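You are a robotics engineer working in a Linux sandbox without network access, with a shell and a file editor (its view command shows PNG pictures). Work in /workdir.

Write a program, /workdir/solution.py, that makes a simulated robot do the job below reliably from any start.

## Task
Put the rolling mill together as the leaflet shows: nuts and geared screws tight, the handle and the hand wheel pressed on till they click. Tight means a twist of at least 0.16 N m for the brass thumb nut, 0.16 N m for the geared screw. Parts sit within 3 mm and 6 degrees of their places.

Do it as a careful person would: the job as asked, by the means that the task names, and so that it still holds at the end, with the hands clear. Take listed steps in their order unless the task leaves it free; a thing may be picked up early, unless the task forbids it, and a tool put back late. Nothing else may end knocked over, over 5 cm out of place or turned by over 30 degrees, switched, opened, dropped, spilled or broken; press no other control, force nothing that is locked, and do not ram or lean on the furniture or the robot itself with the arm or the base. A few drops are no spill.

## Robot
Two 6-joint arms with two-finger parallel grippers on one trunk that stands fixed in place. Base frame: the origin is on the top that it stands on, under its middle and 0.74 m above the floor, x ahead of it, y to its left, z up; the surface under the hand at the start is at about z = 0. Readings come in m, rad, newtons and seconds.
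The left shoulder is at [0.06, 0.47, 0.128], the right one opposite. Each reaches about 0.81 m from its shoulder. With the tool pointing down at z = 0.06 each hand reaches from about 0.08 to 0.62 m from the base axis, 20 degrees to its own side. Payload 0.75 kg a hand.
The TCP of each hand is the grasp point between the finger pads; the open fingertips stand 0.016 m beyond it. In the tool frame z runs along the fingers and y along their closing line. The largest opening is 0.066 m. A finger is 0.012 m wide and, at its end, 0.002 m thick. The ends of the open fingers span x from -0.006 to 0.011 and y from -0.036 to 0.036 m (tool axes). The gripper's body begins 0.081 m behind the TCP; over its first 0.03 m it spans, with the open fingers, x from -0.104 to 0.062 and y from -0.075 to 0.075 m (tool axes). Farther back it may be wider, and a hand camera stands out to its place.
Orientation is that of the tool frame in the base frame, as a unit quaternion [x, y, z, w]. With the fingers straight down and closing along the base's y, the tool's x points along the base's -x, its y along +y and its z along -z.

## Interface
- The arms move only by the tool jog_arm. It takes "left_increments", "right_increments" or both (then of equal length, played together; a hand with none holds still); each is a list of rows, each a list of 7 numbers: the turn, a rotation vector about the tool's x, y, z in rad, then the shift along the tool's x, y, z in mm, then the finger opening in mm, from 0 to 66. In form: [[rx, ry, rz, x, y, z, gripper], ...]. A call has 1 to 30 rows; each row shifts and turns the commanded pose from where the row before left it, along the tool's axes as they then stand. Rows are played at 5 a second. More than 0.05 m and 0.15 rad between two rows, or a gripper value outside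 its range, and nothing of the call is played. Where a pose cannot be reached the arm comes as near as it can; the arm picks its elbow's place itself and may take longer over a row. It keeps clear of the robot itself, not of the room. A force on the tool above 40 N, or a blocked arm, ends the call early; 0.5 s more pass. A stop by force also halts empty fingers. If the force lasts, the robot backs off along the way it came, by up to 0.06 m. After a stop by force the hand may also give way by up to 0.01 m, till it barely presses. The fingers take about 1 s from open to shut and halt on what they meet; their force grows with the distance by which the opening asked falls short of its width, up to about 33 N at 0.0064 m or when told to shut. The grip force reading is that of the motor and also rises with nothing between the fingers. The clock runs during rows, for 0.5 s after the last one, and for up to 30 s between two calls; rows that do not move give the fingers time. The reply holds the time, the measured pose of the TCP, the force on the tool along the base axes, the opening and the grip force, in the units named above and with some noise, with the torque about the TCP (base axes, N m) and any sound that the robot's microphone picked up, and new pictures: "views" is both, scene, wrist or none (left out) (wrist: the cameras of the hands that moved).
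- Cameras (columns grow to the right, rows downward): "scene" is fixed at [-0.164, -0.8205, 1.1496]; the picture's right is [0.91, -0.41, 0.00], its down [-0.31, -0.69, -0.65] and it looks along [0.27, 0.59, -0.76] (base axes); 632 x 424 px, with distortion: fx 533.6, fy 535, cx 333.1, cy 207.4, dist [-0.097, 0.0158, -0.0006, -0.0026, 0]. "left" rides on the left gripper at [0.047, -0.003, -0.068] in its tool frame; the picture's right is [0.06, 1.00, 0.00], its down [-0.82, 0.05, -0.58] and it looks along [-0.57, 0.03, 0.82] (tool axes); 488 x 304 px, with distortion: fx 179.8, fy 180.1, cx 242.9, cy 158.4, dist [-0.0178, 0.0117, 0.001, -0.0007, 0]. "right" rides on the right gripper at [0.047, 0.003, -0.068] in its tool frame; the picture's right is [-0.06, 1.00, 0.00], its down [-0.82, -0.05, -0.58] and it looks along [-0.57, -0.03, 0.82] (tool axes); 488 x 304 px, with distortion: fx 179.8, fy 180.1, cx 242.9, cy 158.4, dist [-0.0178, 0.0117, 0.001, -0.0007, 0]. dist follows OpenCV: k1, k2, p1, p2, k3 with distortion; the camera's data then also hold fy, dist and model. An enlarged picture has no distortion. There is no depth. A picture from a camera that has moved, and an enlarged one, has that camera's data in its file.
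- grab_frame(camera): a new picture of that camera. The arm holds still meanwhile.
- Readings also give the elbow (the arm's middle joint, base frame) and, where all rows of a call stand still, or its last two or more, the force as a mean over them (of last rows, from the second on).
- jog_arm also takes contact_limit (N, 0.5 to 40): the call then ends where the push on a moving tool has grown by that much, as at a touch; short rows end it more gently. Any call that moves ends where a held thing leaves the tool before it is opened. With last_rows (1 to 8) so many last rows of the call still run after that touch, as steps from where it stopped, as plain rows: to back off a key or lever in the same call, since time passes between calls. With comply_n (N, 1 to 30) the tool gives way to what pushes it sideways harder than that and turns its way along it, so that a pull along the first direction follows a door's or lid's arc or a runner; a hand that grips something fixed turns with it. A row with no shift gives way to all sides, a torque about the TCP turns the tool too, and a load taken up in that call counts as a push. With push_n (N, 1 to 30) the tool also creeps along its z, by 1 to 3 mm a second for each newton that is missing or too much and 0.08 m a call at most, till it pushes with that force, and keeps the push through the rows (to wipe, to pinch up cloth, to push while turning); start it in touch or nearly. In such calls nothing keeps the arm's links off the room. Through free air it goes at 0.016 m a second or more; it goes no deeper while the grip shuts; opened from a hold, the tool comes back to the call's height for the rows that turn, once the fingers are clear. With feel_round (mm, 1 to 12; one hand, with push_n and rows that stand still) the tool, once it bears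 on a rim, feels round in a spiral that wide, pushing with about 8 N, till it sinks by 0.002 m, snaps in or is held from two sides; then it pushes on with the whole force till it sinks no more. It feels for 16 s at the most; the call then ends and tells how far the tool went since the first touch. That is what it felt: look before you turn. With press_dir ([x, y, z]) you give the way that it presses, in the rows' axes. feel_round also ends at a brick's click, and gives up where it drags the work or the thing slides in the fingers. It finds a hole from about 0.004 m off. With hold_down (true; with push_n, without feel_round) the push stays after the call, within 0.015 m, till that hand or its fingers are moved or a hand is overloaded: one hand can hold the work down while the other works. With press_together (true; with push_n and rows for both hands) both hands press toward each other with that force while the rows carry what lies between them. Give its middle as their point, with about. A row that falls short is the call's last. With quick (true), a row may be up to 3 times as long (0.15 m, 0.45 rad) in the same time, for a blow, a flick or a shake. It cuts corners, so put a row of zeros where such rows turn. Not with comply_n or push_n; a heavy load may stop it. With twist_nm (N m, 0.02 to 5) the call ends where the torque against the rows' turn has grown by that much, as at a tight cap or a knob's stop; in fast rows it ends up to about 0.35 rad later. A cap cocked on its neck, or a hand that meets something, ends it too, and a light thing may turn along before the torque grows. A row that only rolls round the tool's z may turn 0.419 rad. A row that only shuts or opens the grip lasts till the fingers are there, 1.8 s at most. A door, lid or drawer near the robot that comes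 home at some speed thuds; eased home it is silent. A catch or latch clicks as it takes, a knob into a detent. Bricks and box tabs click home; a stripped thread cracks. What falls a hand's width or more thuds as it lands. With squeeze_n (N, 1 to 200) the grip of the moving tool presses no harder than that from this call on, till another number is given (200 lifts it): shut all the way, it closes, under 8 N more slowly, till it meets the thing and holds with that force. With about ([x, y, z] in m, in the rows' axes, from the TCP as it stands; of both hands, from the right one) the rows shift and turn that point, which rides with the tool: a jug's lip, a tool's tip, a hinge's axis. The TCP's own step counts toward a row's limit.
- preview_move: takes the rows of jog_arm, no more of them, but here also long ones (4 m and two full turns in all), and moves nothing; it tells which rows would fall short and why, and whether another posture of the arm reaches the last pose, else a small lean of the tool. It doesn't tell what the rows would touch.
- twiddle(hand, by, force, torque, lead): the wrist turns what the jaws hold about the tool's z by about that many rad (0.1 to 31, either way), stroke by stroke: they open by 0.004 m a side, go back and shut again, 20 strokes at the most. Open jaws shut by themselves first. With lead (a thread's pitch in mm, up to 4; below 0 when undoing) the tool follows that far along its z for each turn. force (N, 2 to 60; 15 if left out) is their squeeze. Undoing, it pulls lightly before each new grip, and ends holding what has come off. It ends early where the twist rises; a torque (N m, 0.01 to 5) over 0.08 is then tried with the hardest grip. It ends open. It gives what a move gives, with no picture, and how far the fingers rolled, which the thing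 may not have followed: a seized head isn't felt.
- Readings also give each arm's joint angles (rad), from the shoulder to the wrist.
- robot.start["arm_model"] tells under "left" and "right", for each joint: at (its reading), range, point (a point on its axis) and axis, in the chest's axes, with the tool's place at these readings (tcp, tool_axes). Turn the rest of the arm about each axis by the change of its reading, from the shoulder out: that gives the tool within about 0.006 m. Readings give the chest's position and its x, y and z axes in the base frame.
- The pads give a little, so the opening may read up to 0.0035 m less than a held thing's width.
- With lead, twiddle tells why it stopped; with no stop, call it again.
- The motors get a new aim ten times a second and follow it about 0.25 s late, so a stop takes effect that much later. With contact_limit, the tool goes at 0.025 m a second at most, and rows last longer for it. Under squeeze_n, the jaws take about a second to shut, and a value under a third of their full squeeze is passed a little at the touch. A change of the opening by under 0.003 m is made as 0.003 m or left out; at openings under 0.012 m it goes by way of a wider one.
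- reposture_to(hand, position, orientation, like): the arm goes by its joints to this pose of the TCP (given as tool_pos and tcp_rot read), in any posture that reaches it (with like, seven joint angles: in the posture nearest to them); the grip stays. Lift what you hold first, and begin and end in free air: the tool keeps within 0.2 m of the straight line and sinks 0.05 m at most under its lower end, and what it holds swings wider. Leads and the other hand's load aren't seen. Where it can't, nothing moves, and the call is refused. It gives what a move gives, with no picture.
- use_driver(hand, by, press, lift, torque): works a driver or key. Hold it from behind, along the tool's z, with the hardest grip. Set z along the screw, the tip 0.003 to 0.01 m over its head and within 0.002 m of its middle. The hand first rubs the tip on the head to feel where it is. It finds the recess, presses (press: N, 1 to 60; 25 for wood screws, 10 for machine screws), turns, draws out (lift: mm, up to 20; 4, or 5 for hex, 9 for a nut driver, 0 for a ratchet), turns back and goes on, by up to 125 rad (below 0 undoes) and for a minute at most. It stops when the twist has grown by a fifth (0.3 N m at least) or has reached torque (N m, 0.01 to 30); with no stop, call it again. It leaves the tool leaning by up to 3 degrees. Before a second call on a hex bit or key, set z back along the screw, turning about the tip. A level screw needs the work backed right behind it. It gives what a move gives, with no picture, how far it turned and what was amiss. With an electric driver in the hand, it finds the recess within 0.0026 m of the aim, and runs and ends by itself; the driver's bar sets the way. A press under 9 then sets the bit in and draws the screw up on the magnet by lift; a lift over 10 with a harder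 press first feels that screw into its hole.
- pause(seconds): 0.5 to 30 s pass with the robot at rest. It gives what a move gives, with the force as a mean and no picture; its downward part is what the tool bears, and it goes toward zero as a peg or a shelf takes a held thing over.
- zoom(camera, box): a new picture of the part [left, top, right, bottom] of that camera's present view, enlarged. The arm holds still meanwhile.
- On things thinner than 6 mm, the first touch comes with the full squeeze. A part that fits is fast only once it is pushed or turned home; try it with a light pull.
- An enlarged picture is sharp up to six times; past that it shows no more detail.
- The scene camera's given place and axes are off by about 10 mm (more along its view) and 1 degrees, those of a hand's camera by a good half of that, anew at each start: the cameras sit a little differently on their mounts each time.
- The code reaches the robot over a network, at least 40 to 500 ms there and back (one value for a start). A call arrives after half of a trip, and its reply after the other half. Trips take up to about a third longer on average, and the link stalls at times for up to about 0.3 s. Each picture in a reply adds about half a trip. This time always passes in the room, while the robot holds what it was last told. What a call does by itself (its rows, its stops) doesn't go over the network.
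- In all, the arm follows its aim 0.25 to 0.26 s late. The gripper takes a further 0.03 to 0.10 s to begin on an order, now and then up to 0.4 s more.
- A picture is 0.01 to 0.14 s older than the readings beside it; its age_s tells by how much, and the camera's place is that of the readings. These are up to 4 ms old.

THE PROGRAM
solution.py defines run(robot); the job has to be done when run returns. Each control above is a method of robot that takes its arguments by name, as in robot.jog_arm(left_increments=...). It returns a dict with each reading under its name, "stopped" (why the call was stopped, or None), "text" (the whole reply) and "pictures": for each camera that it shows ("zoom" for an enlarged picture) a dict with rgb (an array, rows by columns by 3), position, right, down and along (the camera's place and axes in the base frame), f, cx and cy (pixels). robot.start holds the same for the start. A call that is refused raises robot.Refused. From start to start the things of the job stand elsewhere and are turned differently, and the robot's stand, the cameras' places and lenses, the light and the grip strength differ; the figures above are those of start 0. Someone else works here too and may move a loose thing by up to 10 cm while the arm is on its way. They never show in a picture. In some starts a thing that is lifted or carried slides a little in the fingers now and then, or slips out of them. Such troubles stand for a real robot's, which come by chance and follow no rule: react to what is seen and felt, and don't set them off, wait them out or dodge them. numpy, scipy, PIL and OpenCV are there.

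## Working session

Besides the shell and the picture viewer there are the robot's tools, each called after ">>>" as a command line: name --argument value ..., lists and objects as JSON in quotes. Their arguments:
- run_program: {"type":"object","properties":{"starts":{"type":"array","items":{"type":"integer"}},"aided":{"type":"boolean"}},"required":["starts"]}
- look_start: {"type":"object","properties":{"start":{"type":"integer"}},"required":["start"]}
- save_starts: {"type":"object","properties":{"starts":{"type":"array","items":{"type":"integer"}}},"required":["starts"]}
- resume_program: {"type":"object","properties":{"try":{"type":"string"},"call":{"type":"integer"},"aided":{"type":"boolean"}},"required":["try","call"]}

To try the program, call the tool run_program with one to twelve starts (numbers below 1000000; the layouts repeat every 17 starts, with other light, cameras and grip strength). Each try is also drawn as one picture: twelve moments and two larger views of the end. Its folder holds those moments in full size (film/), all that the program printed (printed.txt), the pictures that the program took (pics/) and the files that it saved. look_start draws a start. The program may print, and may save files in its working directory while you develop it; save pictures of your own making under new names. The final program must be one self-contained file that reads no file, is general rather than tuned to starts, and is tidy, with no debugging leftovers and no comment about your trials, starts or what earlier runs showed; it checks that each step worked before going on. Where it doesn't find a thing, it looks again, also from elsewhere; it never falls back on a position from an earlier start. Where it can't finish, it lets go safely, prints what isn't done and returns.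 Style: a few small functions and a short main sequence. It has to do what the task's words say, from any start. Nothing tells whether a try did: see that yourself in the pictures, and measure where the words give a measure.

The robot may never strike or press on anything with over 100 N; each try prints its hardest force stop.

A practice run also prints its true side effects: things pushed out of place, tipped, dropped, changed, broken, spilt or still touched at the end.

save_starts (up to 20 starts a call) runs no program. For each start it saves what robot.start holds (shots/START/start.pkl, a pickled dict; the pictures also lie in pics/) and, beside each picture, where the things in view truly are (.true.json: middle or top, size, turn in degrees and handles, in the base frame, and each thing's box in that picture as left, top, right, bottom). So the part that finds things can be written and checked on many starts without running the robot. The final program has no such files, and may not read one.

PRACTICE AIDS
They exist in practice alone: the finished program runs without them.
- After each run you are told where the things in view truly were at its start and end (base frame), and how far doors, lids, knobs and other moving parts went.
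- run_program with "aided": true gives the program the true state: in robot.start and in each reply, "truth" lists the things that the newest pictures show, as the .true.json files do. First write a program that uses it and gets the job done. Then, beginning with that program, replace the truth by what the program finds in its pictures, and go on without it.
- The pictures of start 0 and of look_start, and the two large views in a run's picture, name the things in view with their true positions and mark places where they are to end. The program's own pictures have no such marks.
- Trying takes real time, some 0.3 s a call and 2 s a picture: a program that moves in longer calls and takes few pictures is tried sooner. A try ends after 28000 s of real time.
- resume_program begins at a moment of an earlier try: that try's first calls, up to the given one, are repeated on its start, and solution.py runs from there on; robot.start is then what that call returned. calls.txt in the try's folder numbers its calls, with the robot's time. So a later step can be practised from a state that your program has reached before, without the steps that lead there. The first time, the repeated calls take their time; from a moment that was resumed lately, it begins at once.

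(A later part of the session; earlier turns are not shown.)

```bash
cd /workdir/dev; cat parts.py kinds.py arm.py
```

```text
# ---------------------------------------------------------------- the parts, each in the mill's axes with its foot at z = 0

BOARD = 9.0


def keys_shape():
    """What tells one end of the frame from the other: the feed table's socket and the guard's pins."""
    s = Shape(2.0)
    for a in (-1, 1):
        s.box((a * 8.9, a * 12.4), (-54.6, -29.8), (14, 27.7))
        s.box((-8.9, 8.9), (a * 8.9 - 42.2, a * 12.4 - 42.2), (14, 27.7))
    s.drop_seams()
    for a in (-1, 1):
        s.rod(2.6, (14, 26.8), at=(-75, a * 31.2, 0))
    return s


def frame_shape():
    s = Shape(2.0)
    s.box((-94.7, 94.7), (-54.7, 54.7), (6.3, 14))
    for a in (-1, 1):
        s.box((a * 39.6, a * 56.4), (-17.4, 17.4), (14, 33.6))
        s.box((a * 39.6, a * 56.4), (17.4, 34.6), (14, 117.6))
        s.box((a * 39.6, a * 56.4), (-17.4, -34.6), (14, 117.6))
    s.drop_seams()
    for a in (-1, 1):
        s.rod(2.95, (117.6, 145.3), at=(a * 48, a * 26, 0))
        s.rod(2.9, (117.6, 131.5), at=(a * 48, -a * 26, 0))
    return s.add(keys_shape(), np.eye(4))


def block_shape(height, groove_below, groove_above):
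    s = Shape()
    s.box((-14.6, 14.6), (-16.4, 16.4), (7.6 * groove_below, height - 7.6 * groove_above), edges=False)
    for a in (-1, 1):
        s.box((-14.6, 14.6), (a * 7.6, a * 16.4), (0, height), edges=False)
        half = [(-14.6, 22), (-9.65, 22), (-9.65, 16.4), (9.65, 16.4), (9.65, 22), (14.6, 22)]
        for z, groove, arc in ((0, groove_below, (0, 180)), (height, groove_above, (180, 360))):
            s.path(*[(x, a * y, z) for x, y in [(-14.6, 7.6 * groove), *half, (14.6, 7.6 * groove)]])
            if groove:
                s.path((-14.6, a * 7.6, z), (14.6, a * 7.6, z))
                s.ring(np.array([a * 14.6, 0, z]), 7.6, 0, arc)
        for x, y in half:
            s.path((x, a * y, 0), (x, a * y, height))
        for b in (-1, 1):
            s.box((b * 9.65, b * 14.6), (a * 7.6, a * 22), (0, height), edges=False)
    return s


def guard_shape():
    s = Shape(2.0)
    s.box((-9.5, -7), (-22, 22), (0, 97))
    s.box((-7, 9.5), (-19.5, 19.5), (94.5, 97))
    for a in (-1, 1):
        s.box((-7, 9.5), (a * 19.5, a * 22), (0, 97))
        s.box((-9.5, 9.5), (a * 22, a * 40), (0, 2))
    s.drop_seams()
    for a in (-1, 1):
        s.ring(np.array([0, a * 31.2, 2]), 3.8)
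    return s


def table_shape():
    s = Shape()
    s.box((-8, 8), (-8, 8), (0, 55))
    s.box((-26.8, 26.8), (-22, 22), (55, 59))
    for a in (-1, 1):
        s.box((a * 24, a * 26.8), (-22, 22), (59, 66))
    s.drop_seams()
    return s


def bridge_shape():
    s = Shape(2.0)
    s.box((-62, 62), (-37, 37), (0, 9.7))
    s.rod(8.05, (9.7, 31.7))
    s.rod(5, (31.7, 40.6))
    for a in (-1, 1):
        for y, radius in ((-26, 3.45), (0, 5.3), (26, 3.45)):
            s.ring(np.array([a * 48, y, 9.7]), radius)
    return s


def round_shape(*rods, hole=0.0, cog=None, pitch=1.0):
    """Rods (radius, from, to) along z, with a hole through them; cog is (teeth, root, tip, from, to)."""
    s = Shape(pitch)
    for radius, *span in rods:
        s.rod(radius, span)
    if cog:
        teeth, root, tip, *span = cog
        s.rod(root, span, edges=False)
        t = (np.arange(teeth)[:, None] + [-0.38, -0.13, 0.13, 0.38]).ravel() * 2 * np.pi / teeth
        r = np.tile([root, tip, tip, root], teeth)
        for level in span:
            corners = np.c_[r * np.cos(t), r * np.sin(t), np.full(len(t), level)]
            s.path(*corners, corners[0])
    for level in (s.points[:, 2].min(), s.points[:, 2].max()) if hole else ():
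        s.ring(Z * level, hole)
    return s


def roller_shape(*ends):
    return round_shape((16.6, -76.7, -65.6), (7, -65.6, -32), (16, -32, 32), *ends, pitch=1.5)


def handle_shape():
    s = round_shape((8.5, 0, 25.5))
    s.ring(np.zeros(3), 4.2)
    for a in (-1, 1):
        s.rod(5.9, (a * 6, a * 35.8), 0, at=(0, 0, 19))
    return s


def board_shape(*boxes):
    s = Shape(3.0)
    s.box((-135, 135), (-135, 135), (0, BOARD))
    for x, y, top in boxes:
        s.box(x, y, (BOARD, top))
    return s


def leaflet_shape():
    s, up = Shape(4.0), np.array([0.497, 0, 0.868])
    s.hull([up * h + [x, y, 2] for h in (0, 320) for x in (0, 5) for y in (-212, 212)])
    s.box((5, 170), (-212, 212), (0, 4), edges=False)
    for line in ([(-212, 320), (-212, 0), (212, 0), (212, 320), (-212, 320)], [(-207, 95), (207, 95)],
                 *[[(y, 8), (y, 92)] for y in (-67, 69, 135.5)]):
        s.path(*[up * h + [0, y, 2] for y, h in line])
    return s


def robot_shape():
    """The trunk and the feet of both arms."""
    s = Shape(6.0)
    s.rod(56, (0, 45))
    s.rod(32, (45, 260))
    for y in (-470, 470):
        s.rod(105, (0, 20), at=(60, y, 0))
        s.rod(63, (20, 80), at=(60, y, 0))
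        s.rod(42, (80, 170), at=(60, y, 0))
    return s


def unseen_shape():
    """The space that may be taken before the table has been looked over."""
    s = Shape(25.0)
    s.box((100, 700), (-620, 620), (0, 110))
    s.box((190, 420), (-150, 200), (0, 150))
    s.box((500, 700), (-300, 330), (0, 280))
    return s


@functools.lru_cache(None)
def finger_shape(opening, edges=True):
    """Both fingers in the tool's axes, with the edges that the hand's camera sees against the background."""
    s = Shape(1.0)
    for a in (-1, 1):
        def corner(h, near, outer):
            y = opening / 2 + (1.64 + 0.451 * min(h, 50) if outer else 0.1 * h - 0.08)
            return np.array([9.0 + 0.2 * h if near else -0.93 - 0.356 * h, a * y, 16 - h])
        s.hull([corner(h, near, outer) for h in (0, 50, 66) for near in (0, 1) for outer in (0, 1)])
        if edges:
            s.path(corner(34, 0, 0), corner(0, 0, 0), corner(0, 1, 0))
            s.path(corner(0, 1, 1), corner(30, 1, 1))
    return s


@functools.lru_cache(None)
def hand_shape(opening):
    """The whole hand in the tool's axes, for keeping it clear of things."""
    s = Shape(3.0)
    s.solids = list(finger_shape(opening, edges=False).solids)
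    for a in (-1, 1):
        s.box((-25, 25), (a * (opening / 2 + 6), a * (opening / 2 + 25)), (-81, -50))
        for x, y in itertools.product(((-1, -0.356), (9, 0.2)), ((0, 0.1), (1.7, 0.451))):
            s.path(*[(x[0] + x[1] * h, a * (opening / 2 + y[0] + y[1] * min(h, 50)), 16 - h) for h in (-1.5, 50, 66)])
    s.pitch = 7.0
    s.box((-25, 25), (-75, 75), (-111, -72))
    s.box((-104, -25), (-22, 22), (-140, -92))
    s.box((35, 62), (-13, 13), (-111, -55))
    s.box((-32, 32), (-38, 38), (-230, -111))
    return s


# ---------------------------------------------------------------- the kinds of things

class Kind:
    """`turn` is the turn about z, in degrees, that leaves it looking the same (0: any), `downs` are the directions
    in which it may rest on a top, the usual one first, and `rough` is its look from afar."""

    def __init__(self, name, shape, colour, turn, downs=(-Z,), count=1, rough=None, flips=False):
        self.name, self.shape, self.colour, self.turn, self.count = name, shape, colour, turn, count
        self.look, self.rough, self.cog, self.flips = shape, rough or shape, rough is not None, flips
        self.rests = [self.grounded(pose(turn=Rotation.align_vectors([-Z], [down])[0].as_matrix())) for down in downs]

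    def grounded(self, T):
        """The pose, shifted so that the thing stands on z = 0 with its middle over the origin."""
        return shift(*-apply(T, self.shape.ball[0])[:2], -apply(T, self.shape.points)[:, 2].min()) @ T

    def headings(self, rest, step):
        """The turns about the vertical that look different in this rest."""
        upright, level = abs(rest[2, 2]) > 0.999, abs(rest[2, 2]) < 0.01
        return np.arange(0, (self.turn or step) if upright else 180 if level and self.flips else 360, step)


class Thing:
    def __init__(self, kind, where):
        self.kind, self.pose, self.seat, self.grip = kind, where, None, None
        self.share, self.evidence, self.sure = 0.0, 0.0, False

    @property
    def middle(self):
        return apply(self.pose, self.kind.shape.ball[0])


FRAME = Kind('frame', frame_shape(), 'blue', 360)
ROBOT = Kind('robot', robot_shape(), 'black', 360)
UNSEEN = Kind('unseen', unseen_shape(), None, 360)
LEAFLET = Kind('leaflet', leaflet_shape(), None, 360)
SHORT = Kind('short bearing', block_shape(22, False, True), 'brass', 180, (-Z, X, Y, Z), 2)
TALL = Kind('tall bearing', block_shape(35, True, True), 'brass', 180, (-Z, X, Y), 2, flips=True)
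BLACK = Kind('pressure block', block_shape(18, True, False), 'black', 180, (-Z, X, Y, Z), 2)
PLAIN = Kind('plain roller', roller_shape((7, 32, 70), (4.9, 70, 88.5)), 'steel', 0, (X,))
GROOVED = Kind('grooved roller', roller_shape((7, 32, 64)), 'steel', 0, (X,))
TABLE = Kind('feed table', table_shape(), 'steel', 180, (-Z, (0, 0.97, -0.25), (0.95, 0, -0.32), Z))
GUARD = Kind('gear guard', guard_shape(), 'brass', 360, (-Z, X, -X))
BRIDGE = Kind('bridge', bridge_shape(), 'red', 180)
WASHER = Kind('washer', round_shape((9, 0, 2), hole=3.9), 'steel', 0, count=2, flips=True)
NUT = Kind('thumb nut', round_shape((8, 0, 3), (10.8, 3, 14), hole=3.1), 'brass', 0, (-Z, X, Z), 2)
SCREW = Kind('geared screw', round_shape((4.8, 0, 20), (7.6, 20, 41), cog=(24, 21.2, 23.5, 41, 52)), 'black', 0,
             (-Z, (0.91, 0, -0.42), Z), 2, rough=round_shape((4.8, 0, 20), (7.6, 20, 41), (22.4, 41, 52)))
GEAR = Kind('brass gear', round_shape((8.6, 11, 19), (3.9, 19, 29), cog=(24, 21.2, 23.5, 0, 11)), 'brass', 0,
            (-Z, (0.7, 0, 0.72)), rough=round_shape((22.4, 0, 11), (8.6, 11, 19), (3.9, 19, 29)))
HANDLE = Kind('handle', handle_shape(), 'black', 180, (Y, -Z, Z))
WHEEL = Kind('hand wheel', round_shape((9.6, 0, 10.3), (28.5, 10.3, 21.6), hole=5.2), 'black', 0, (X, Z, (0.48, 0, -0.88)))
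PARTS = (SHORT, PLAIN, TALL, GROOVED, BLACK, TABLE, GUARD, BRIDGE, WASHER, NUT, SCREW, GEAR, HANDLE, WHEEL)

ROLLER_BOARD = Kind('roller board', board_shape(*[((x + a * 7, x + a * 14.2), (y - 5.7, y + 5.7), 32) for x in (39, 101)
                                                  for y in (-48, 48) for a in (-1, 1)]), None, 360)
PARTS_BOARD = Kind('parts board', board_shape(
    ((-124.8, -49.8), (11.6, 19), 16.8), ((-88.5, -81.5), (-38.2, -31.2), 17), ((-14, 14), (-15, 110.4), 30.6),
    ((76, 101), (-100.7, -75.5), 23), ((-111.5, -61.3), (-107.7, -102.3), 16.5), ((-111.5, -61.3), (-90, -84.6), 16.5)), None, 360)

# where the boards' holders may carry a part
HOLDERS = [(ROLLER_BOARD, PLAIN, shift(39, 0, 32) @ spin(X, 90)), (ROLLER_BOARD, GROOVED, shift(101, 0, 32) @ spin(X, 90)),
           (PARTS_BOARD, WASHER, shift(-108.4, 15.3, 16.8)), (PARTS_BOARD, WASHER, shift(-66.2, 15.3, 16.8)),
           (PARTS_BOARD, SCREW, shift(0, 7.2, 11.5)), (PARTS_BOARD, SCREW, shift(0, 88.4, 11.5)),
           (PARTS_BOARD, WHEEL, shift(-86.4, -80.2, 37.3) @ spin(X, 90))]
for board in (ROLLER_BOARD, PARTS_BOARD):
    board.look = board.rough = Shape().add(board.shape, np.eye(4))
    for holder, part, place in HOLDERS:
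        if holder is board and part is not SCREW:
            board.rough.add(part.rough, place)


# ---------------------------------------------------------------- moving an arm

MOUNTS = {1: nudge(np.r_[47, -3, -68, np.radians([-28.05, -26.41, 83.61])]),
          -1: nudge(np.r_[47, 3, -68, np.radians([-26.82, -28.51, 90.24])])}
DOWN = pose(turn=np.diag([-1.0, 1.0, -1.0]))
STRETCH, OPEN = 597.0, 66.0
HAND_CORNERS = np.array([[x, y, z, 1] for x, z, reach in ((-104, -92, 22), (62, -55, 13), (-25, -81, 75), (25, -81, 75), (0, -260, 45))
                         for y in (-reach, reach)], float)


class Mishap(Exception):
    """Something did not go as planned."""


class Arm:
    """One arm. `q` are the joint readings; `errors` are its joint offsets and the step that its camera is off by."""

    def __init__(self, robot, name):
        self.robot, self.name, self.side = robot, name, 1 if name == 'left' else -1
        self.errors, self.opening, self.held, self.parked = np.zeros(12), OPEN, None, False
        self.band, self.slack = np.array([2.7, 9.5, 6.2, 2.7, 3, 3.2]) / 1000, np.zeros(6)
        self.note(robot.start)

    def note(self, reply):
        """Take in the readings of a reply; the tool's pose is read more finely than the joints are."""
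        get = lambda key: np.array(reply[f'{self.name}_{key}'], float)
        q = get('joint angles')[[0, 1, 3, 4, 5, 6]]
        read = pose(1000 * get('tool_pos'), Rotation.from_quat(get('tcp_rot')).as_matrix())
        weight = np.array([12, 12, 12, 1500, 1500, 1500.0])
        J = weight[:, None] * jacobian(q, self.side)
        self.q = q + np.linalg.solve(J.T @ J + 1000 ** 2 * np.eye(6), J.T @ (weight * step_of(inv(forward(q, self.side)[0]) @ read)))
        self.force, self.width, self.reply = get('ft_force'), 1000 * float(get('grip_width')), reply
        return reply

    @property
    def tool(self):
        return forward(self.q + self.errors[:6], self.side)[0]

    @property
    def mount(self):
        return MOUNTS[self.side] @ nudge(self.errors[6:])

    @property
    def camera(self):
        return self.tool @ self.mount

    def joints(self, T):
        return backward(T, self.side)[0] - self.errors[:6]

    def reaches(self, T):
        """Whether the arm can take these poses, clear of its limits and without leaning far out backwards."""
        q, far = backward(T, self.side)
        q = q - self.errors[:6]
        behind = -300 * np.sin(q[..., 1])
        return ((q > LOW) & (q < HIGH)).all(-1) & (far < STRETCH) & (q[..., 4] > 0.25) & (np.abs(q[..., 0]) < 2.0) & \
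            (np.abs(q[..., 3]) < 2.0) & (behind * np.sin(q[..., 0]) < 115) & (behind < 200)

    def effort(self, T):
        """A cost of these poses: for leaning, for stretching and for twisting the wrist."""
        q, far = backward(T, self.side)
        cost = (np.arccos(np.clip(-T[..., 2, 2], -1, 1)) / 0.6) ** 2 + (np.maximum(far - 570, 0) / 25) ** 2 + (q[..., 5] / 2.6) ** 4
        return np.where(self.reaches(T), cost + 0.3 * q[..., 3] ** 2, np.inf)

    def eased(self, T):
        """The pose, leaned about the tool point in the arm's own plane as little as it takes to reach it."""
        across = np.cross(Z, unit((T[:3, 3] - shoulder(self.side)) * [1, 1, 0]))
        leans = np.array(sorted(np.arange(-60, 61, 3), key=abs))
        poses = np.tile(T, (len(leans), 1, 1))
        poses[:, :3, :3] = Rotation.from_rotvec(np.outer(np.radians(leans), across)).as_matrix() @ T[:3, :3]
        return poses[self.reaches(poses).argmax()]

    def aim(self, q):
        """The command under which the soft joints rest at q, with their sag and their friction."""
        T, elbow = forward(q, self.side)
        wrist, elbow = T[:3, 3] - HAND * T[:3, 2] - shoulder(self.side), elbow - shoulder(self.side)
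        out = unit(wrist * [1, 1, 0]) * 1e-6
        return forward(q + self.slack - [0, (30 * wrist + 24 * elbow) @ out, 29 * (wrist - elbow) @ out, 0, 0, 0], self.side)[0]

    def rows(self, path):
        rows, last, aim = [], self.q, self.aim(self.q)
        for q in path:
            self.slack = np.clip(self.slack + 10 * (q - last), -self.band, self.band)
            step = step_of(inv(aim) @ self.aim(q))
            parts = int(max(np.linalg.norm(step[:3]) / 48, np.linalg.norm(step[3:]) / 0.145)) + 1
            for k in range(parts):
                back = nudge(step * k / parts)[:3, :3].T
                rows.append([*step[3:] / parts, *back @ step[:3] / parts])
            last, aim = q, self.aim(q)
        return rows

    def jog(self, rows, **options):
        """Play rows of turns and shifts; gives the reason of a stop, or None."""
        rows = [[float(v) for v in row] + [float(self.opening)] for row in rows]
        for first in range(0, len(rows), 30):
            self.note(self.robot.jog_arm(**{self.name + '_increments': rows[first:first + 30]}, **options))
            if self.held and self.width < self.hold - 4:
                raise Mishap(f'the {self.held.kind.name} slipped out of the fingers')
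            if self.reply['stopped']:
                return self.reply['stopped']
        return None

    def follow(self, path, rest=0, **options):
        stopped = self.jog(self.rows(path) + [np.zeros(6)] * rest, **options)
        self.slack = np.clip(self.slack + path[-1] - self.q, -self.band, self.band)
        return stopped

    def line(self, goal, pace=25.0, start=None):
        """Joint angles, row by row, along a straight line that begins and ends gently."""
        start = self.tool if start is None else start
        turn = Rotation.from_matrix(start[:3, :3].T @ goal[:3, :3]).as_rotvec()
        n = int(max(np.linalg.norm(goal[:3, 3] - start[:3, 3]) / pace, np.linalg.norm(turn) / 0.1) * 1.4) + 2
        return self.joints(np.array([pose(start[:3, 3] + s * (goal[:3, 3] - start[:3, 3]), start[:3, :3] @ cv2.Rodrigues(s * turn)[0])
                                     for s in gently(n)]))

    def go(self, goal, within=2.0, tries=2, pace=25.0, **options):
        """Move in a straight line, and again while the arm rests too far off; gives the reason of a stop."""
        for _ in range(tries):
            stopped = self.follow(self.line(goal, pace), rest=1, **options)
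            if stopped or self.off(goal) < within:
                break
        return stopped

    def trim(self, point, goal, way):
        """Bring a point of the hand onto the line through the goal along `way`, by the wrist alone: it has the least friction."""
        tool = self.tool
        J = jacobian(self.q + self.errors[:6], self.side)[:, 3:]
        across = np.eye(3) - np.outer(way, way)
        A = np.vstack([across @ tool[:3, :3] @ (J[:3] + np.cross(J[3:].T, point).T), 50 * way @ tool[:3, :3] @ J[3:]])
        turn = tool[:3, :3] @ step_of(inv(tool) @ goal)[3:]
        dq = np.linalg.solve(A.T @ A + 20 * np.eye(3), A.T @ np.r_[across @ (apply(goal, point) - apply(tool, point)), 50 * turn @ way])
        return self.follow([self.q + np.r_[0, 0, 0, dq] * share for share in (0.5, 1)], rest=1)

    def off(self, goal):
        step = step_of(inv(goal) @ self.tool)
        return np.linalg.norm(step * [1, 1, 0.5, 40, 40, 40])

    def sweep(self, start, goal, pace=40.0):
        """Joint angles, row by row, with all joints turning evenly."""
        a, b = self.joints(start), self.joints(goal)
        n = int(max(np.abs((b - a)[:3]).max() * 450 / pace, np.abs(b - a).max() / 0.2, angle_between(start, goal) / 7.5) * 1.2) + 3
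        return a + np.outer(gently(n), b - a)

    def grip(self, opening, rest=1, **options):
        self.opening = opening
        return self.jog([np.zeros(6)] * rest, **options)

    def zoom(self, box):
        """An enlarged picture of at least the box (left, top, right, bottom) in the camera's pixels."""
        half = np.clip(max(box[2] - box[0], (box[3] - box[1]) * 488 / 304) / 2, 41, 243) * np.array([1, 304 / 488])
        middle = np.clip([(box[0] + box[2]) / 2, (box[1] + box[3]) / 2], half, [488, 304] - half)
        reply = self.robot.zoom(camera=self.name, box=[int(round(v)) for v in (*middle - half, *middle + half)])
        return View(reply['pictures']['zoom'], self)

    def zoom_on(self, points, margin=8):
        """An enlarged picture that holds these points, given in the camera's axes."""
        pixels = np.clip([243, 158] + 180 * points[:, :2] / np.maximum(points[:, 2:], 20), 0, [488, 304])
        return self.zoom([*pixels.min(0) - margin, *pixels.max(0) + margin])

    def fingers(self):
        """The fingers as a thing that may hide others from the camera."""
        return finger_shape(self.width, edges=False), inv(self.mount)


def gently(n):
    """n shares of a way, the last being 1, with small steps at both ends."""
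    steps = np.minimum(np.minimum(np.arange(n) + 0.7, np.arange(n)[::-1] + 0.4), 2.5)
    return np.cumsum(steps) / steps.sum()


def angle_between(A, B):
    return np.degrees(np.linalg.norm(step_of(inv(A) @ B)[3:]))
```

```bash
cd /workdir/dev; cat calib.py survey.py sight.py
```

```text
# ---------------------------------------------------------------- calibration on the fingers and on the mill's frame

def spread(mm, degrees):
    """The covariance of a step; each argument is one number or three."""
    return np.diag(np.r_[np.broadcast_to(mm, 3), np.radians(np.broadcast_to(degrees, 3))] ** 2.0)


def carry(covariance, T):
    """The covariance of a step that is given in other axes, which stand at T in the present ones."""
    A = np.zeros((6, 6))
    A[:3, :3] = A[3:, 3:] = T[:3, :3]
    A[:3, 3:] = np.cross(T[:3, 3], T[:3, :3], axis=0)
    return A @ covariance @ A.T


class Calibration:
    """A Kalman filter over both arms' errors and the frame's place (x, y, heading)."""

    def __init__(self, arms):
        self.arms, self.state = arms, np.zeros(27)
        arm = np.r_[np.radians([1.5, 0.8, 0.8, 3, 2, 3.5]), 5, 5, 9, np.radians([0.6, 0.6, 0.6])]
        self.covariance = np.diag(np.r_[arm, arm, 100, 100, 1] ** 2)

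    def block(self, arm):
        return slice(0, 12) if arm.side == 1 else slice(12, 24)

    @property
    def frame(self):
        return shift(*self.state[24:26]) @ spin(Z, np.degrees(self.state[26]))

    def begin(self, frame):
        self.state[24:] = *frame[:2, 3], np.arctan2(frame[1, 0], frame[0, 0])

    def predict(self, arm, state, on_frame):
        """How the camera would see the frame, or else the hand."""
        errors = state[self.block(arm)]
        seen = inv(MOUNTS[arm.side] @ nudge(errors[6:]))
        if on_frame:
            seen = seen @ inv(forward(arm.q + errors[:6], arm.side)[0]) @ shift(*state[24:26]) @ spin(Z, np.degrees(state[26]))
        return seen

    def slope(self, arm, state, on_frame):
        back = inv(self.predict(arm, state, on_frame))
        D = np.array([back @ self.predict(arm, state + 1e-5 * e, on_frame) for e in np.eye(27)])
        return np.c_[D[:, :3, 3], D[:, 2, 1], D[:, 0, 2], D[:, 1, 0]].T / 1e-5

    def expect(self, arm, on_frame):
        """The pose in which the camera should see it, and the covariance of that."""
        seen, H = self.predict(arm, self.state, on_frame), self.slope(arm, self.state, on_frame)
        return seen, H @ self.covariance @ H.T + self.noise(seen, on_frame)

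    def noise(self, seen, on_frame):
        return carry(spread(0.5, 0.12) if on_frame else spread(0.1, 0.03), inv(seen))

    def learn(self, arm, seen, info, on_frame):
        noise = np.linalg.inv(2 * info + 1e-6 * np.eye(6)) + self.noise(seen, on_frame)
        state = self.state
        for _ in range(3):
            H = self.slope(arm, state, on_frame)
            gain = self.covariance @ H.T @ np.linalg.inv(H @ self.covariance @ H.T + noise)
            state = self.state + gain @ (step_of(inv(self.predict(arm, state, on_frame)) @ seen) + H @ (state - self.state))
        self.state, self.covariance = state, self.covariance - gain @ H @ self.covariance
        for each in self.arms:
            each.errors = state[self.block(each)]


def match(view, shape, poses, reach, others=(), scale=None):
    """Slide the shape over the picture from each of the poses; (score, pose) for each, the best first."""
    found = []
    for seen in poses:
        points, tangents = view.edges(shape, seen, others, most=80)
        if len(points) >= 12:
            scale = scale or max(1, int(np.ptp(view.project(apply(seen, points)), axis=0).max() / 55))
            found.append(view.slide(points, tangents, seen, reach, scale))
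    return sorted(found, key=lambda each: -each[0])


def calibrate_camera(calibration, arm):
    """Find where the camera sits from pictures of the fingers at two openings."""
    for opening in (OPEN, 30.0):
        arm.grip(opening, rest=2)
        view, fingers = arm.zoom([124, 76, 364, 226]), finger_shape(arm.width)
        fingers.solids = []
        seen, covariance = calibration.expect(arm, False)
        poses = [shift(z=z) @ seen for z in range(-24, 25, 3)] if opening == OPEN else [seen]
        fits = [view.fit(fingers, start, covariance, reaches=(12, 8, 4, 2.5), prior=seen)
                for _, start in match(view, fingers, poses, 90 if opening == OPEN else 6, scale=3)[:4]]
        seen, info, share = max(fits, key=lambda fit: fit[2])
        if share > 0.5:
            calibration.learn(arm, seen, info, False)
    arm.opening = OPEN


def look_poses(arm, point, distance, headings=range(-180, 180, 15), slopes=(0, 15, 30, 45), row=75):
    """Reachable tool poses from which the point shows above the fingers, the view leaning by one of the slopes."""
    ray = arm.mount[:3, :3] @ unit([0, (row - 158) / 180, 1])
    hand = spin(Y, np.degrees(np.arctan2(-ray[0], ray[2]))) @ pose(-arm.mount[:3, 3] - distance * ray)
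    poses = np.array([pose(point) @ spin(Z, heading) @ spin(Y, -slope) @ DOWN @ hand for slope in slopes for heading in headings])
    return poses[arm.reaches(poses)]


# ---------------------------------------------------------------- finding things in pictures from above

class Survey:
    """The edges of several pictures, laid over each other at any height above the table. Rows run along x."""
    CORNER, CELL, SIZE = np.array([-60.0, -640.0]), 2.0, (400, 640)

    def __init__(self, views, hiding):
        self.layers, self.levels = [], {}
        for view in views:
            ground = apply(inv(view.camera), self.grid(2))
            pixels = view.project(ground).astype(np.float32)
            flat = View(dict(rgb=cv2.remap(view.rgb, pixels, None, cv2.INTER_LINEAR, borderMode=cv2.BORDER_REFLECT), f=1, cx=0, cy=0))
            coarse = apply(inv(view.camera), self.grid(0.25))
            free = view.shows(coarse)
            for shape, seen in view.blockers(hiding):
                free[free] = ~shape.hides(apply(inv(seen), coarse[free]), inv(seen)[:3, 3])
            free = cv2.resize(cv2.erode(free.astype(np.float32), np.ones((3, 3))), self.SIZE[::-1])
            maps = np.dstack([*flat.edge_maps(2, floor=40.0), np.ones(self.SIZE)]) * free[..., None]
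            self.layers.append((view.camera[:3, 3], np.split((255 * maps).astype(np.uint8), 3, axis=2)))

    def grid(self, fine=1):
        """Points of the table top, `fine` of them to a cell."""
        x, y = (self.CORNER[k] + (np.arange(int(self.SIZE[k] * fine)) + 0.5) * self.CELL / fine for k in (0, 1))
        return np.dstack(np.broadcast_arrays(x[:, None], y[None, :], 0.0))

    def level(self, z):
        if z not in self.levels:
            total = np.zeros((*self.SIZE, 9), np.uint16)
            for eye, maps in self.layers:
                k, (row, column) = 1 - z / eye[2], (eye[:2] - self.CORNER) / self.CELL - 0.5
                M = np.array([[k, 0, column * (1 - k)], [0, k, row * (1 - k)]])
                total += np.dstack([cv2.warpAffine(np.ascontiguousarray(part), M, self.SIZE[::-1]) for part in maps])
            count = total[..., 8:] / np.float32(255)
            self.levels[z] = np.ascontiguousarray(np.moveaxis(((total[..., :8] + 4) / (count + 0.15)).astype(np.uint8), 2, 0))
        return self.levels[z]

    def score(self, points, tangents):
        """For each cell, how well these edges are met when they are shifted there."""
        total, (n, m) = np.zeros(self.SIZE, np.uint16), self.SIZE
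        ways = np.round(np.arctan2(tangents[:, 1], -tangents[:, 0]) * 8 / np.pi).astype(int) % 8
        for (i, j, z), way in zip(np.round(points / [self.CELL, self.CELL, 4]).astype(int), ways):
            total[max(0, -i):n - max(0, i), max(0, -j):m - max(0, j)] += \
                self.level(4 * z)[way, max(0, i):n - max(0, -i), max(0, j):m - max(0, -j)]
        return total / np.float32(255 * len(points))

    def propose(self, kind, rest, count, free, headings, raised=None, most=60):
        """The likeliest poses of a kind in one rest, over the free cells; `raised` marks those on a board."""
        shape, eye = kind.rough, 5000 * rest[2, :3]
        points, tangents = shape.outline(eye)
        keep = np.flatnonzero(~shape.hides(points, eye) & (shape.depth(points + 2.5 * rest[2, :3]) < -0.4) &
                              (np.abs(tangents @ rest[2, :3]) < 0.6) & (apply(rest, points)[:, 2] < 120))
        keep = keep[np.linspace(0, len(keep) - 1, min(most, len(keep))).astype(int)]
        best, which, poses = np.zeros(self.SIZE, np.float32), np.zeros(self.SIZE, np.uint16), []
        for heading, z in itertools.product(headings, (0,) if raised is None else (0, BOARD)):
            poses.append(shift(z=z) @ spin(Z, heading) @ rest)
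            score = self.score(apply(poses[-1], points[keep]), tangents[keep] @ poses[-1][:3, :3].T)
            better = (score > best) if raised is None else (score > best) & (raised == (z > 0))
            np.copyto(best, score, where=better)
            np.copyto(which, len(poses) - 1, where=better)
        best *= free
        apart = 13 if kind in PARTS else 101
        peaks = np.argwhere((best == cv2.dilate(best, np.ones((apart, apart)))) & (best > 0.15))
        peaks = peaks[np.argsort(-best[tuple(peaks.T)])[:count]]
        return [shift(*self.CORNER + (np.array([i, j]) + 0.5) * self.CELL) @ poses[which[i, j]] for i, j in peaks]


def lying(kind, T, mm, degrees):
    """The covariance, in the thing's axes, of a pose that is this unsure along and about the table's axes."""
    return carry(spread(mm, degrees), inv(T) @ pose(apply(T, kind.shape.ball[0])))


def weigh(kind, T, covariance, views, hiding, most=3):
    """Fit a thing to the views that show it best. It keeps the share of its edges that were met, and the evidence."""
    thing, shown = Thing(kind, T), []
    for view in views:
        seen = inv(view.camera) @ T
        if view.shows(apply(seen, kind.shape.skin[::4])).mean() > 0.2:
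            others = view.blockers(hiding)
            shown.append((len(view.edges(kind.look, seen, others, 5000)[0]) * kind.look.pitch + 1, view, seen, others))
    shown = sorted(shown, key=lambda each: -each[0])[:most]
    if any(view.has_colour(kind, seen, others) for _, view, seen, others in shown):
        stiff, pull, shares = np.linalg.inv(covariance), np.zeros(6), []
        for _, view, seen, others in shown:
            got, info, share = view.fit(kind.look, seen, covariance, others, reaches=(6, 3.5, 2.5))
            weight = share ** 2 * np.linalg.inv(np.linalg.inv(info + 1e-6 * np.eye(6)) + lying(kind, T, 1.0, 0.4))
            stiff, pull = stiff + weight, pull + weight @ step_of(inv(seen) @ got)
            shares.append(share)
        thing.pose = T @ nudge(np.linalg.solve(stiff, pull))
        thing.share = np.average(shares, weights=[each[0] ** 2 for each in shown])
        thing.evidence = (thing.share - 0.35) * np.sqrt(shown[0][0])
    return thing


def on_board(boards, points):
    return np.any([(np.abs(apply(inv(board.pose), points)[..., :2]) < 135).all(-1) for board in boards], axis=0)


def settled(kind, T, boards):
    """(pose, covariance) for the ways in which a thing may rest about there: flat, or leaning on a board's edge."""
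    middle = apply(T, kind.shape.ball[0])
    flat = shift(z=BOARD * on_board(boards, middle) - apply(T, kind.shape.points)[:, 2].min()) @ T
    ways = [(flat, lying(kind, flat, (3, 3, 0.8), (1, 1, 6)))]
    for board in boards:
        local = apply(inv(board.pose), middle)
        axis = int(abs(local[1]) > abs(local[0]))
        if -4 < abs(local[axis]) - 135 < 0.8 * kind.shape.ball[1] and abs(local[1 - axis]) < 150:
            along = np.cross(Z, board.pose[:3, axis] * np.sign(local[axis]))
            for lean in (12, 20, 28):
                T = pose(middle) @ spin(along, lean) @ pose(-middle) @ flat
                T = shift(z=-apply(T, kind.shape.points)[:, 2].min()) @ T
                ways.append((T, lying(kind, T, (3, 3, 1.5), (4, 4, 6))))
    return [(T @ spin(Z, phase), covariance) for T, covariance in ways for phase in ((0, 5, 10) if kind.cog else (0,))]


def clash(part, other):
    """Whether a part would take up the same room as another thing."""
    T, shape = inv(other.pose) @ part.pose, part.kind.shape
    return other.kind.shape.depth(apply(T, 0.7 * shape.skin + 0.3 * shape.ball[0])).max() > 0.5 or other.kind.shape.gap(shape, T) < -4


def find_fixtures(views, frame):
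    """The two boards and the leaflet."""
    survey, found = Survey(views, [frame]), []
    x, y, _ = np.moveaxis(survey.grid(), 2, 0)
    for kind, free, turn in ((ROLLER_BOARD, abs(y) < 520, 180), (PARTS_BOARD, abs(y) < 520, 180), (LEAFLET, (x > 450) & (abs(y) < 250), 21)):
        poses = survey.propose(kind, kind.rests[0], 4, free, np.arange(-turn, turn, 1.5), most=200)
        found.append(max((weigh(kind, T, lying(kind, T, (3, 3, 0.5), (0.3, 0.3, 1.5)), views, [frame], 5) for T in poses),
                         key=lambda thing: thing.evidence))
    return found


def find_parts(views, wanted, known, boards):
    """Find as many of the wanted parts (a list of kinds) as show among the known things."""
    tall = [thing for thing in known if thing.kind in (FRAME, LEAFLET, GUARD, ROBOT)]
    survey, wanted, found = Survey(views, tall), list(wanted), []
    raised, free = on_board(boards, survey.grid()), np.ones(survey.SIZE, np.uint8)

    def take(candidates, solid):
        for thing in sorted(candidates, key=lambda each: -each.evidence):
            if thing.share > 0.42 and thing.kind in wanted and not any(clash(thing, other) for other in solid + found):
                wanted.remove(thing.kind)
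                found.append(thing)

    take([weigh(kind, board.pose @ place, lying(kind, board.pose @ place, (2, 2, 1), 2), views, tall) for board in boards
          for holder, kind, place in HOLDERS if holder is board.kind and kind in wanted], [t for t in known if t not in boards])
    for family in ([BRIDGE], [GUARD], [PLAIN, GROOVED], [SHORT, TALL, GEAR], [BLACK, SCREW, HANDLE, WHEEL], [TABLE], [NUT], [WASHER]):
        for thing in known + found:
            if thing.kind in PARTS:
                cells = (apply(thing.pose, thing.kind.shape.skin)[:, :2] - survey.CORNER) / survey.CELL
                cv2.fillConvexPoly(free, cv2.convexHull(cells[:, ::-1].astype(np.int32)), 0)
        candidates = []
        for kind in (kind for kind in family if kind in wanted):
            for usual, rest in zip([1, 0, 0, 0], kind.rests):
                poses = (T for T in survey.propose(kind, rest, 30, free, kind.headings(rest, 10), raised)
                         if any(view.has_colour(kind, inv(view.camera) @ T, view.blockers(tall)) for view in views))
                for T in itertools.islice(poses, 5 if usual else 3):
                    for twin in (SHORT, TALL) if kind in (SHORT, TALL) and usual else (kind,):
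                        for way in settled(twin, T, boards):
                            candidates.append(weigh(twin, *way, views, tall))
                            candidates[-1].evidence *= 1 if usual else 0.75
        take(candidates, known)
    return found


# ---------------------------------------------------------------- close looks

def track(view, kind, seen, covariance, others, reach):
    """Fit a thing that should show at about `seen`, give or take `reach` mm: (pose, information, share of edges met)."""
    pixels = view.f * reach / np.linalg.norm(apply(seen, kind.look.ball[0]))
    poses = [seen @ spin(Z, phase) for phase in ((-5, 0, 5) if kind.cog else (0,))]
    starts = poses + [start for _, start in match(view, kind.look, poses, min(pixels, 120), others)[:2]]
    got, info, share = max((view.fit(kind.look, start, covariance, others, (10, 6, 4, 2.5), unspun(kind, start, seen, True))
                            for start in starts), key=lambda fit: fit[2])
    return unspun(kind, got, seen), info, share


def unspun(kind, T, like, back=False):
    """A round thing's pose T, turned about its axis to match another pose; with `back`, that one turned to match T."""
    R = inv(T) @ like
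    turn = 0 if kind.turn else np.degrees(np.arctan2(R[1, 0] - R[0, 1], R[0, 0] + R[1, 1]))
    return like @ spin(Z, -turn) if back else T @ spin(Z, turn)


def recognise(view, kinds, believed, hiding, boards, reach=22.0):
    """The best account of what lies where a thing is believed to be, over these kinds and all their rests."""
    camera, others, middle = view.camera, view.blockers(hiding), believed.middle
    seen = track(view, believed.kind, inv(camera) @ believed.pose, lying(believed.kind, believed.pose, 3, 3), others, 10)[0]
    things = [appraise(view, believed.kind, camera @ seen, lying(believed.kind, believed.pose, 3, 3), others)]
    things = [thing for thing in things if view.has_colour(thing.kind, seen, others)]
    for kind in kinds:
        for usual, rest in zip([1, 0, 0, 0], kind.rests):
            ways = [settled(kind, shift(*middle[:2]) @ spin(Z, heading) @ rest, boards)[0][0] for heading in kind.headings(rest, 12)]
            pixels = view.f * reach / np.linalg.norm(middle - camera[:3, 3])
            for _, seen in match(view, kind.rough, [inv(camera) @ T for T in ways], pixels, others)[:3 if usual else 2]:
                wanted, ray = apply(ways[0], kind.shape.ball[0]), apply(camera @ seen, kind.shape.ball[0]) - camera[:3, 3]
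                T = shift(*camera[:3, 3] + ray * (wanted[2] - camera[2, 3]) / ray[2] - wanted) @ nearest(ways, camera @ seen)
                for T, covariance in settled(kind, T, boards):
                    if view.has_colour(kind, inv(camera) @ T, others):
                        things.append(appraise(view, kind, T, covariance + lying(kind, T, (1, 1, 2.5), (1, 1, 4)), others))
                        things[-1].evidence *= 1 if usual else 0.85
    return max(things, key=lambda thing: thing.evidence, default=None)


def nearest(poses, T):
    return min(poses, key=lambda each: angle_between(each, T))


def appraise(view, kind, T, covariance, others):
    seen, _, share = view.fit(kind.look, inv(view.camera) @ T, covariance, others, (14, 9, 6, 4, 2.5))
    thing = Thing(kind, view.camera @ seen)
    thing.share, thing.evidence = share, (share - 0.3) * (len(view.edges(kind.look, seen, others, 5000)[0]) * kind.look.pitch) ** 0.35
    return thing
```

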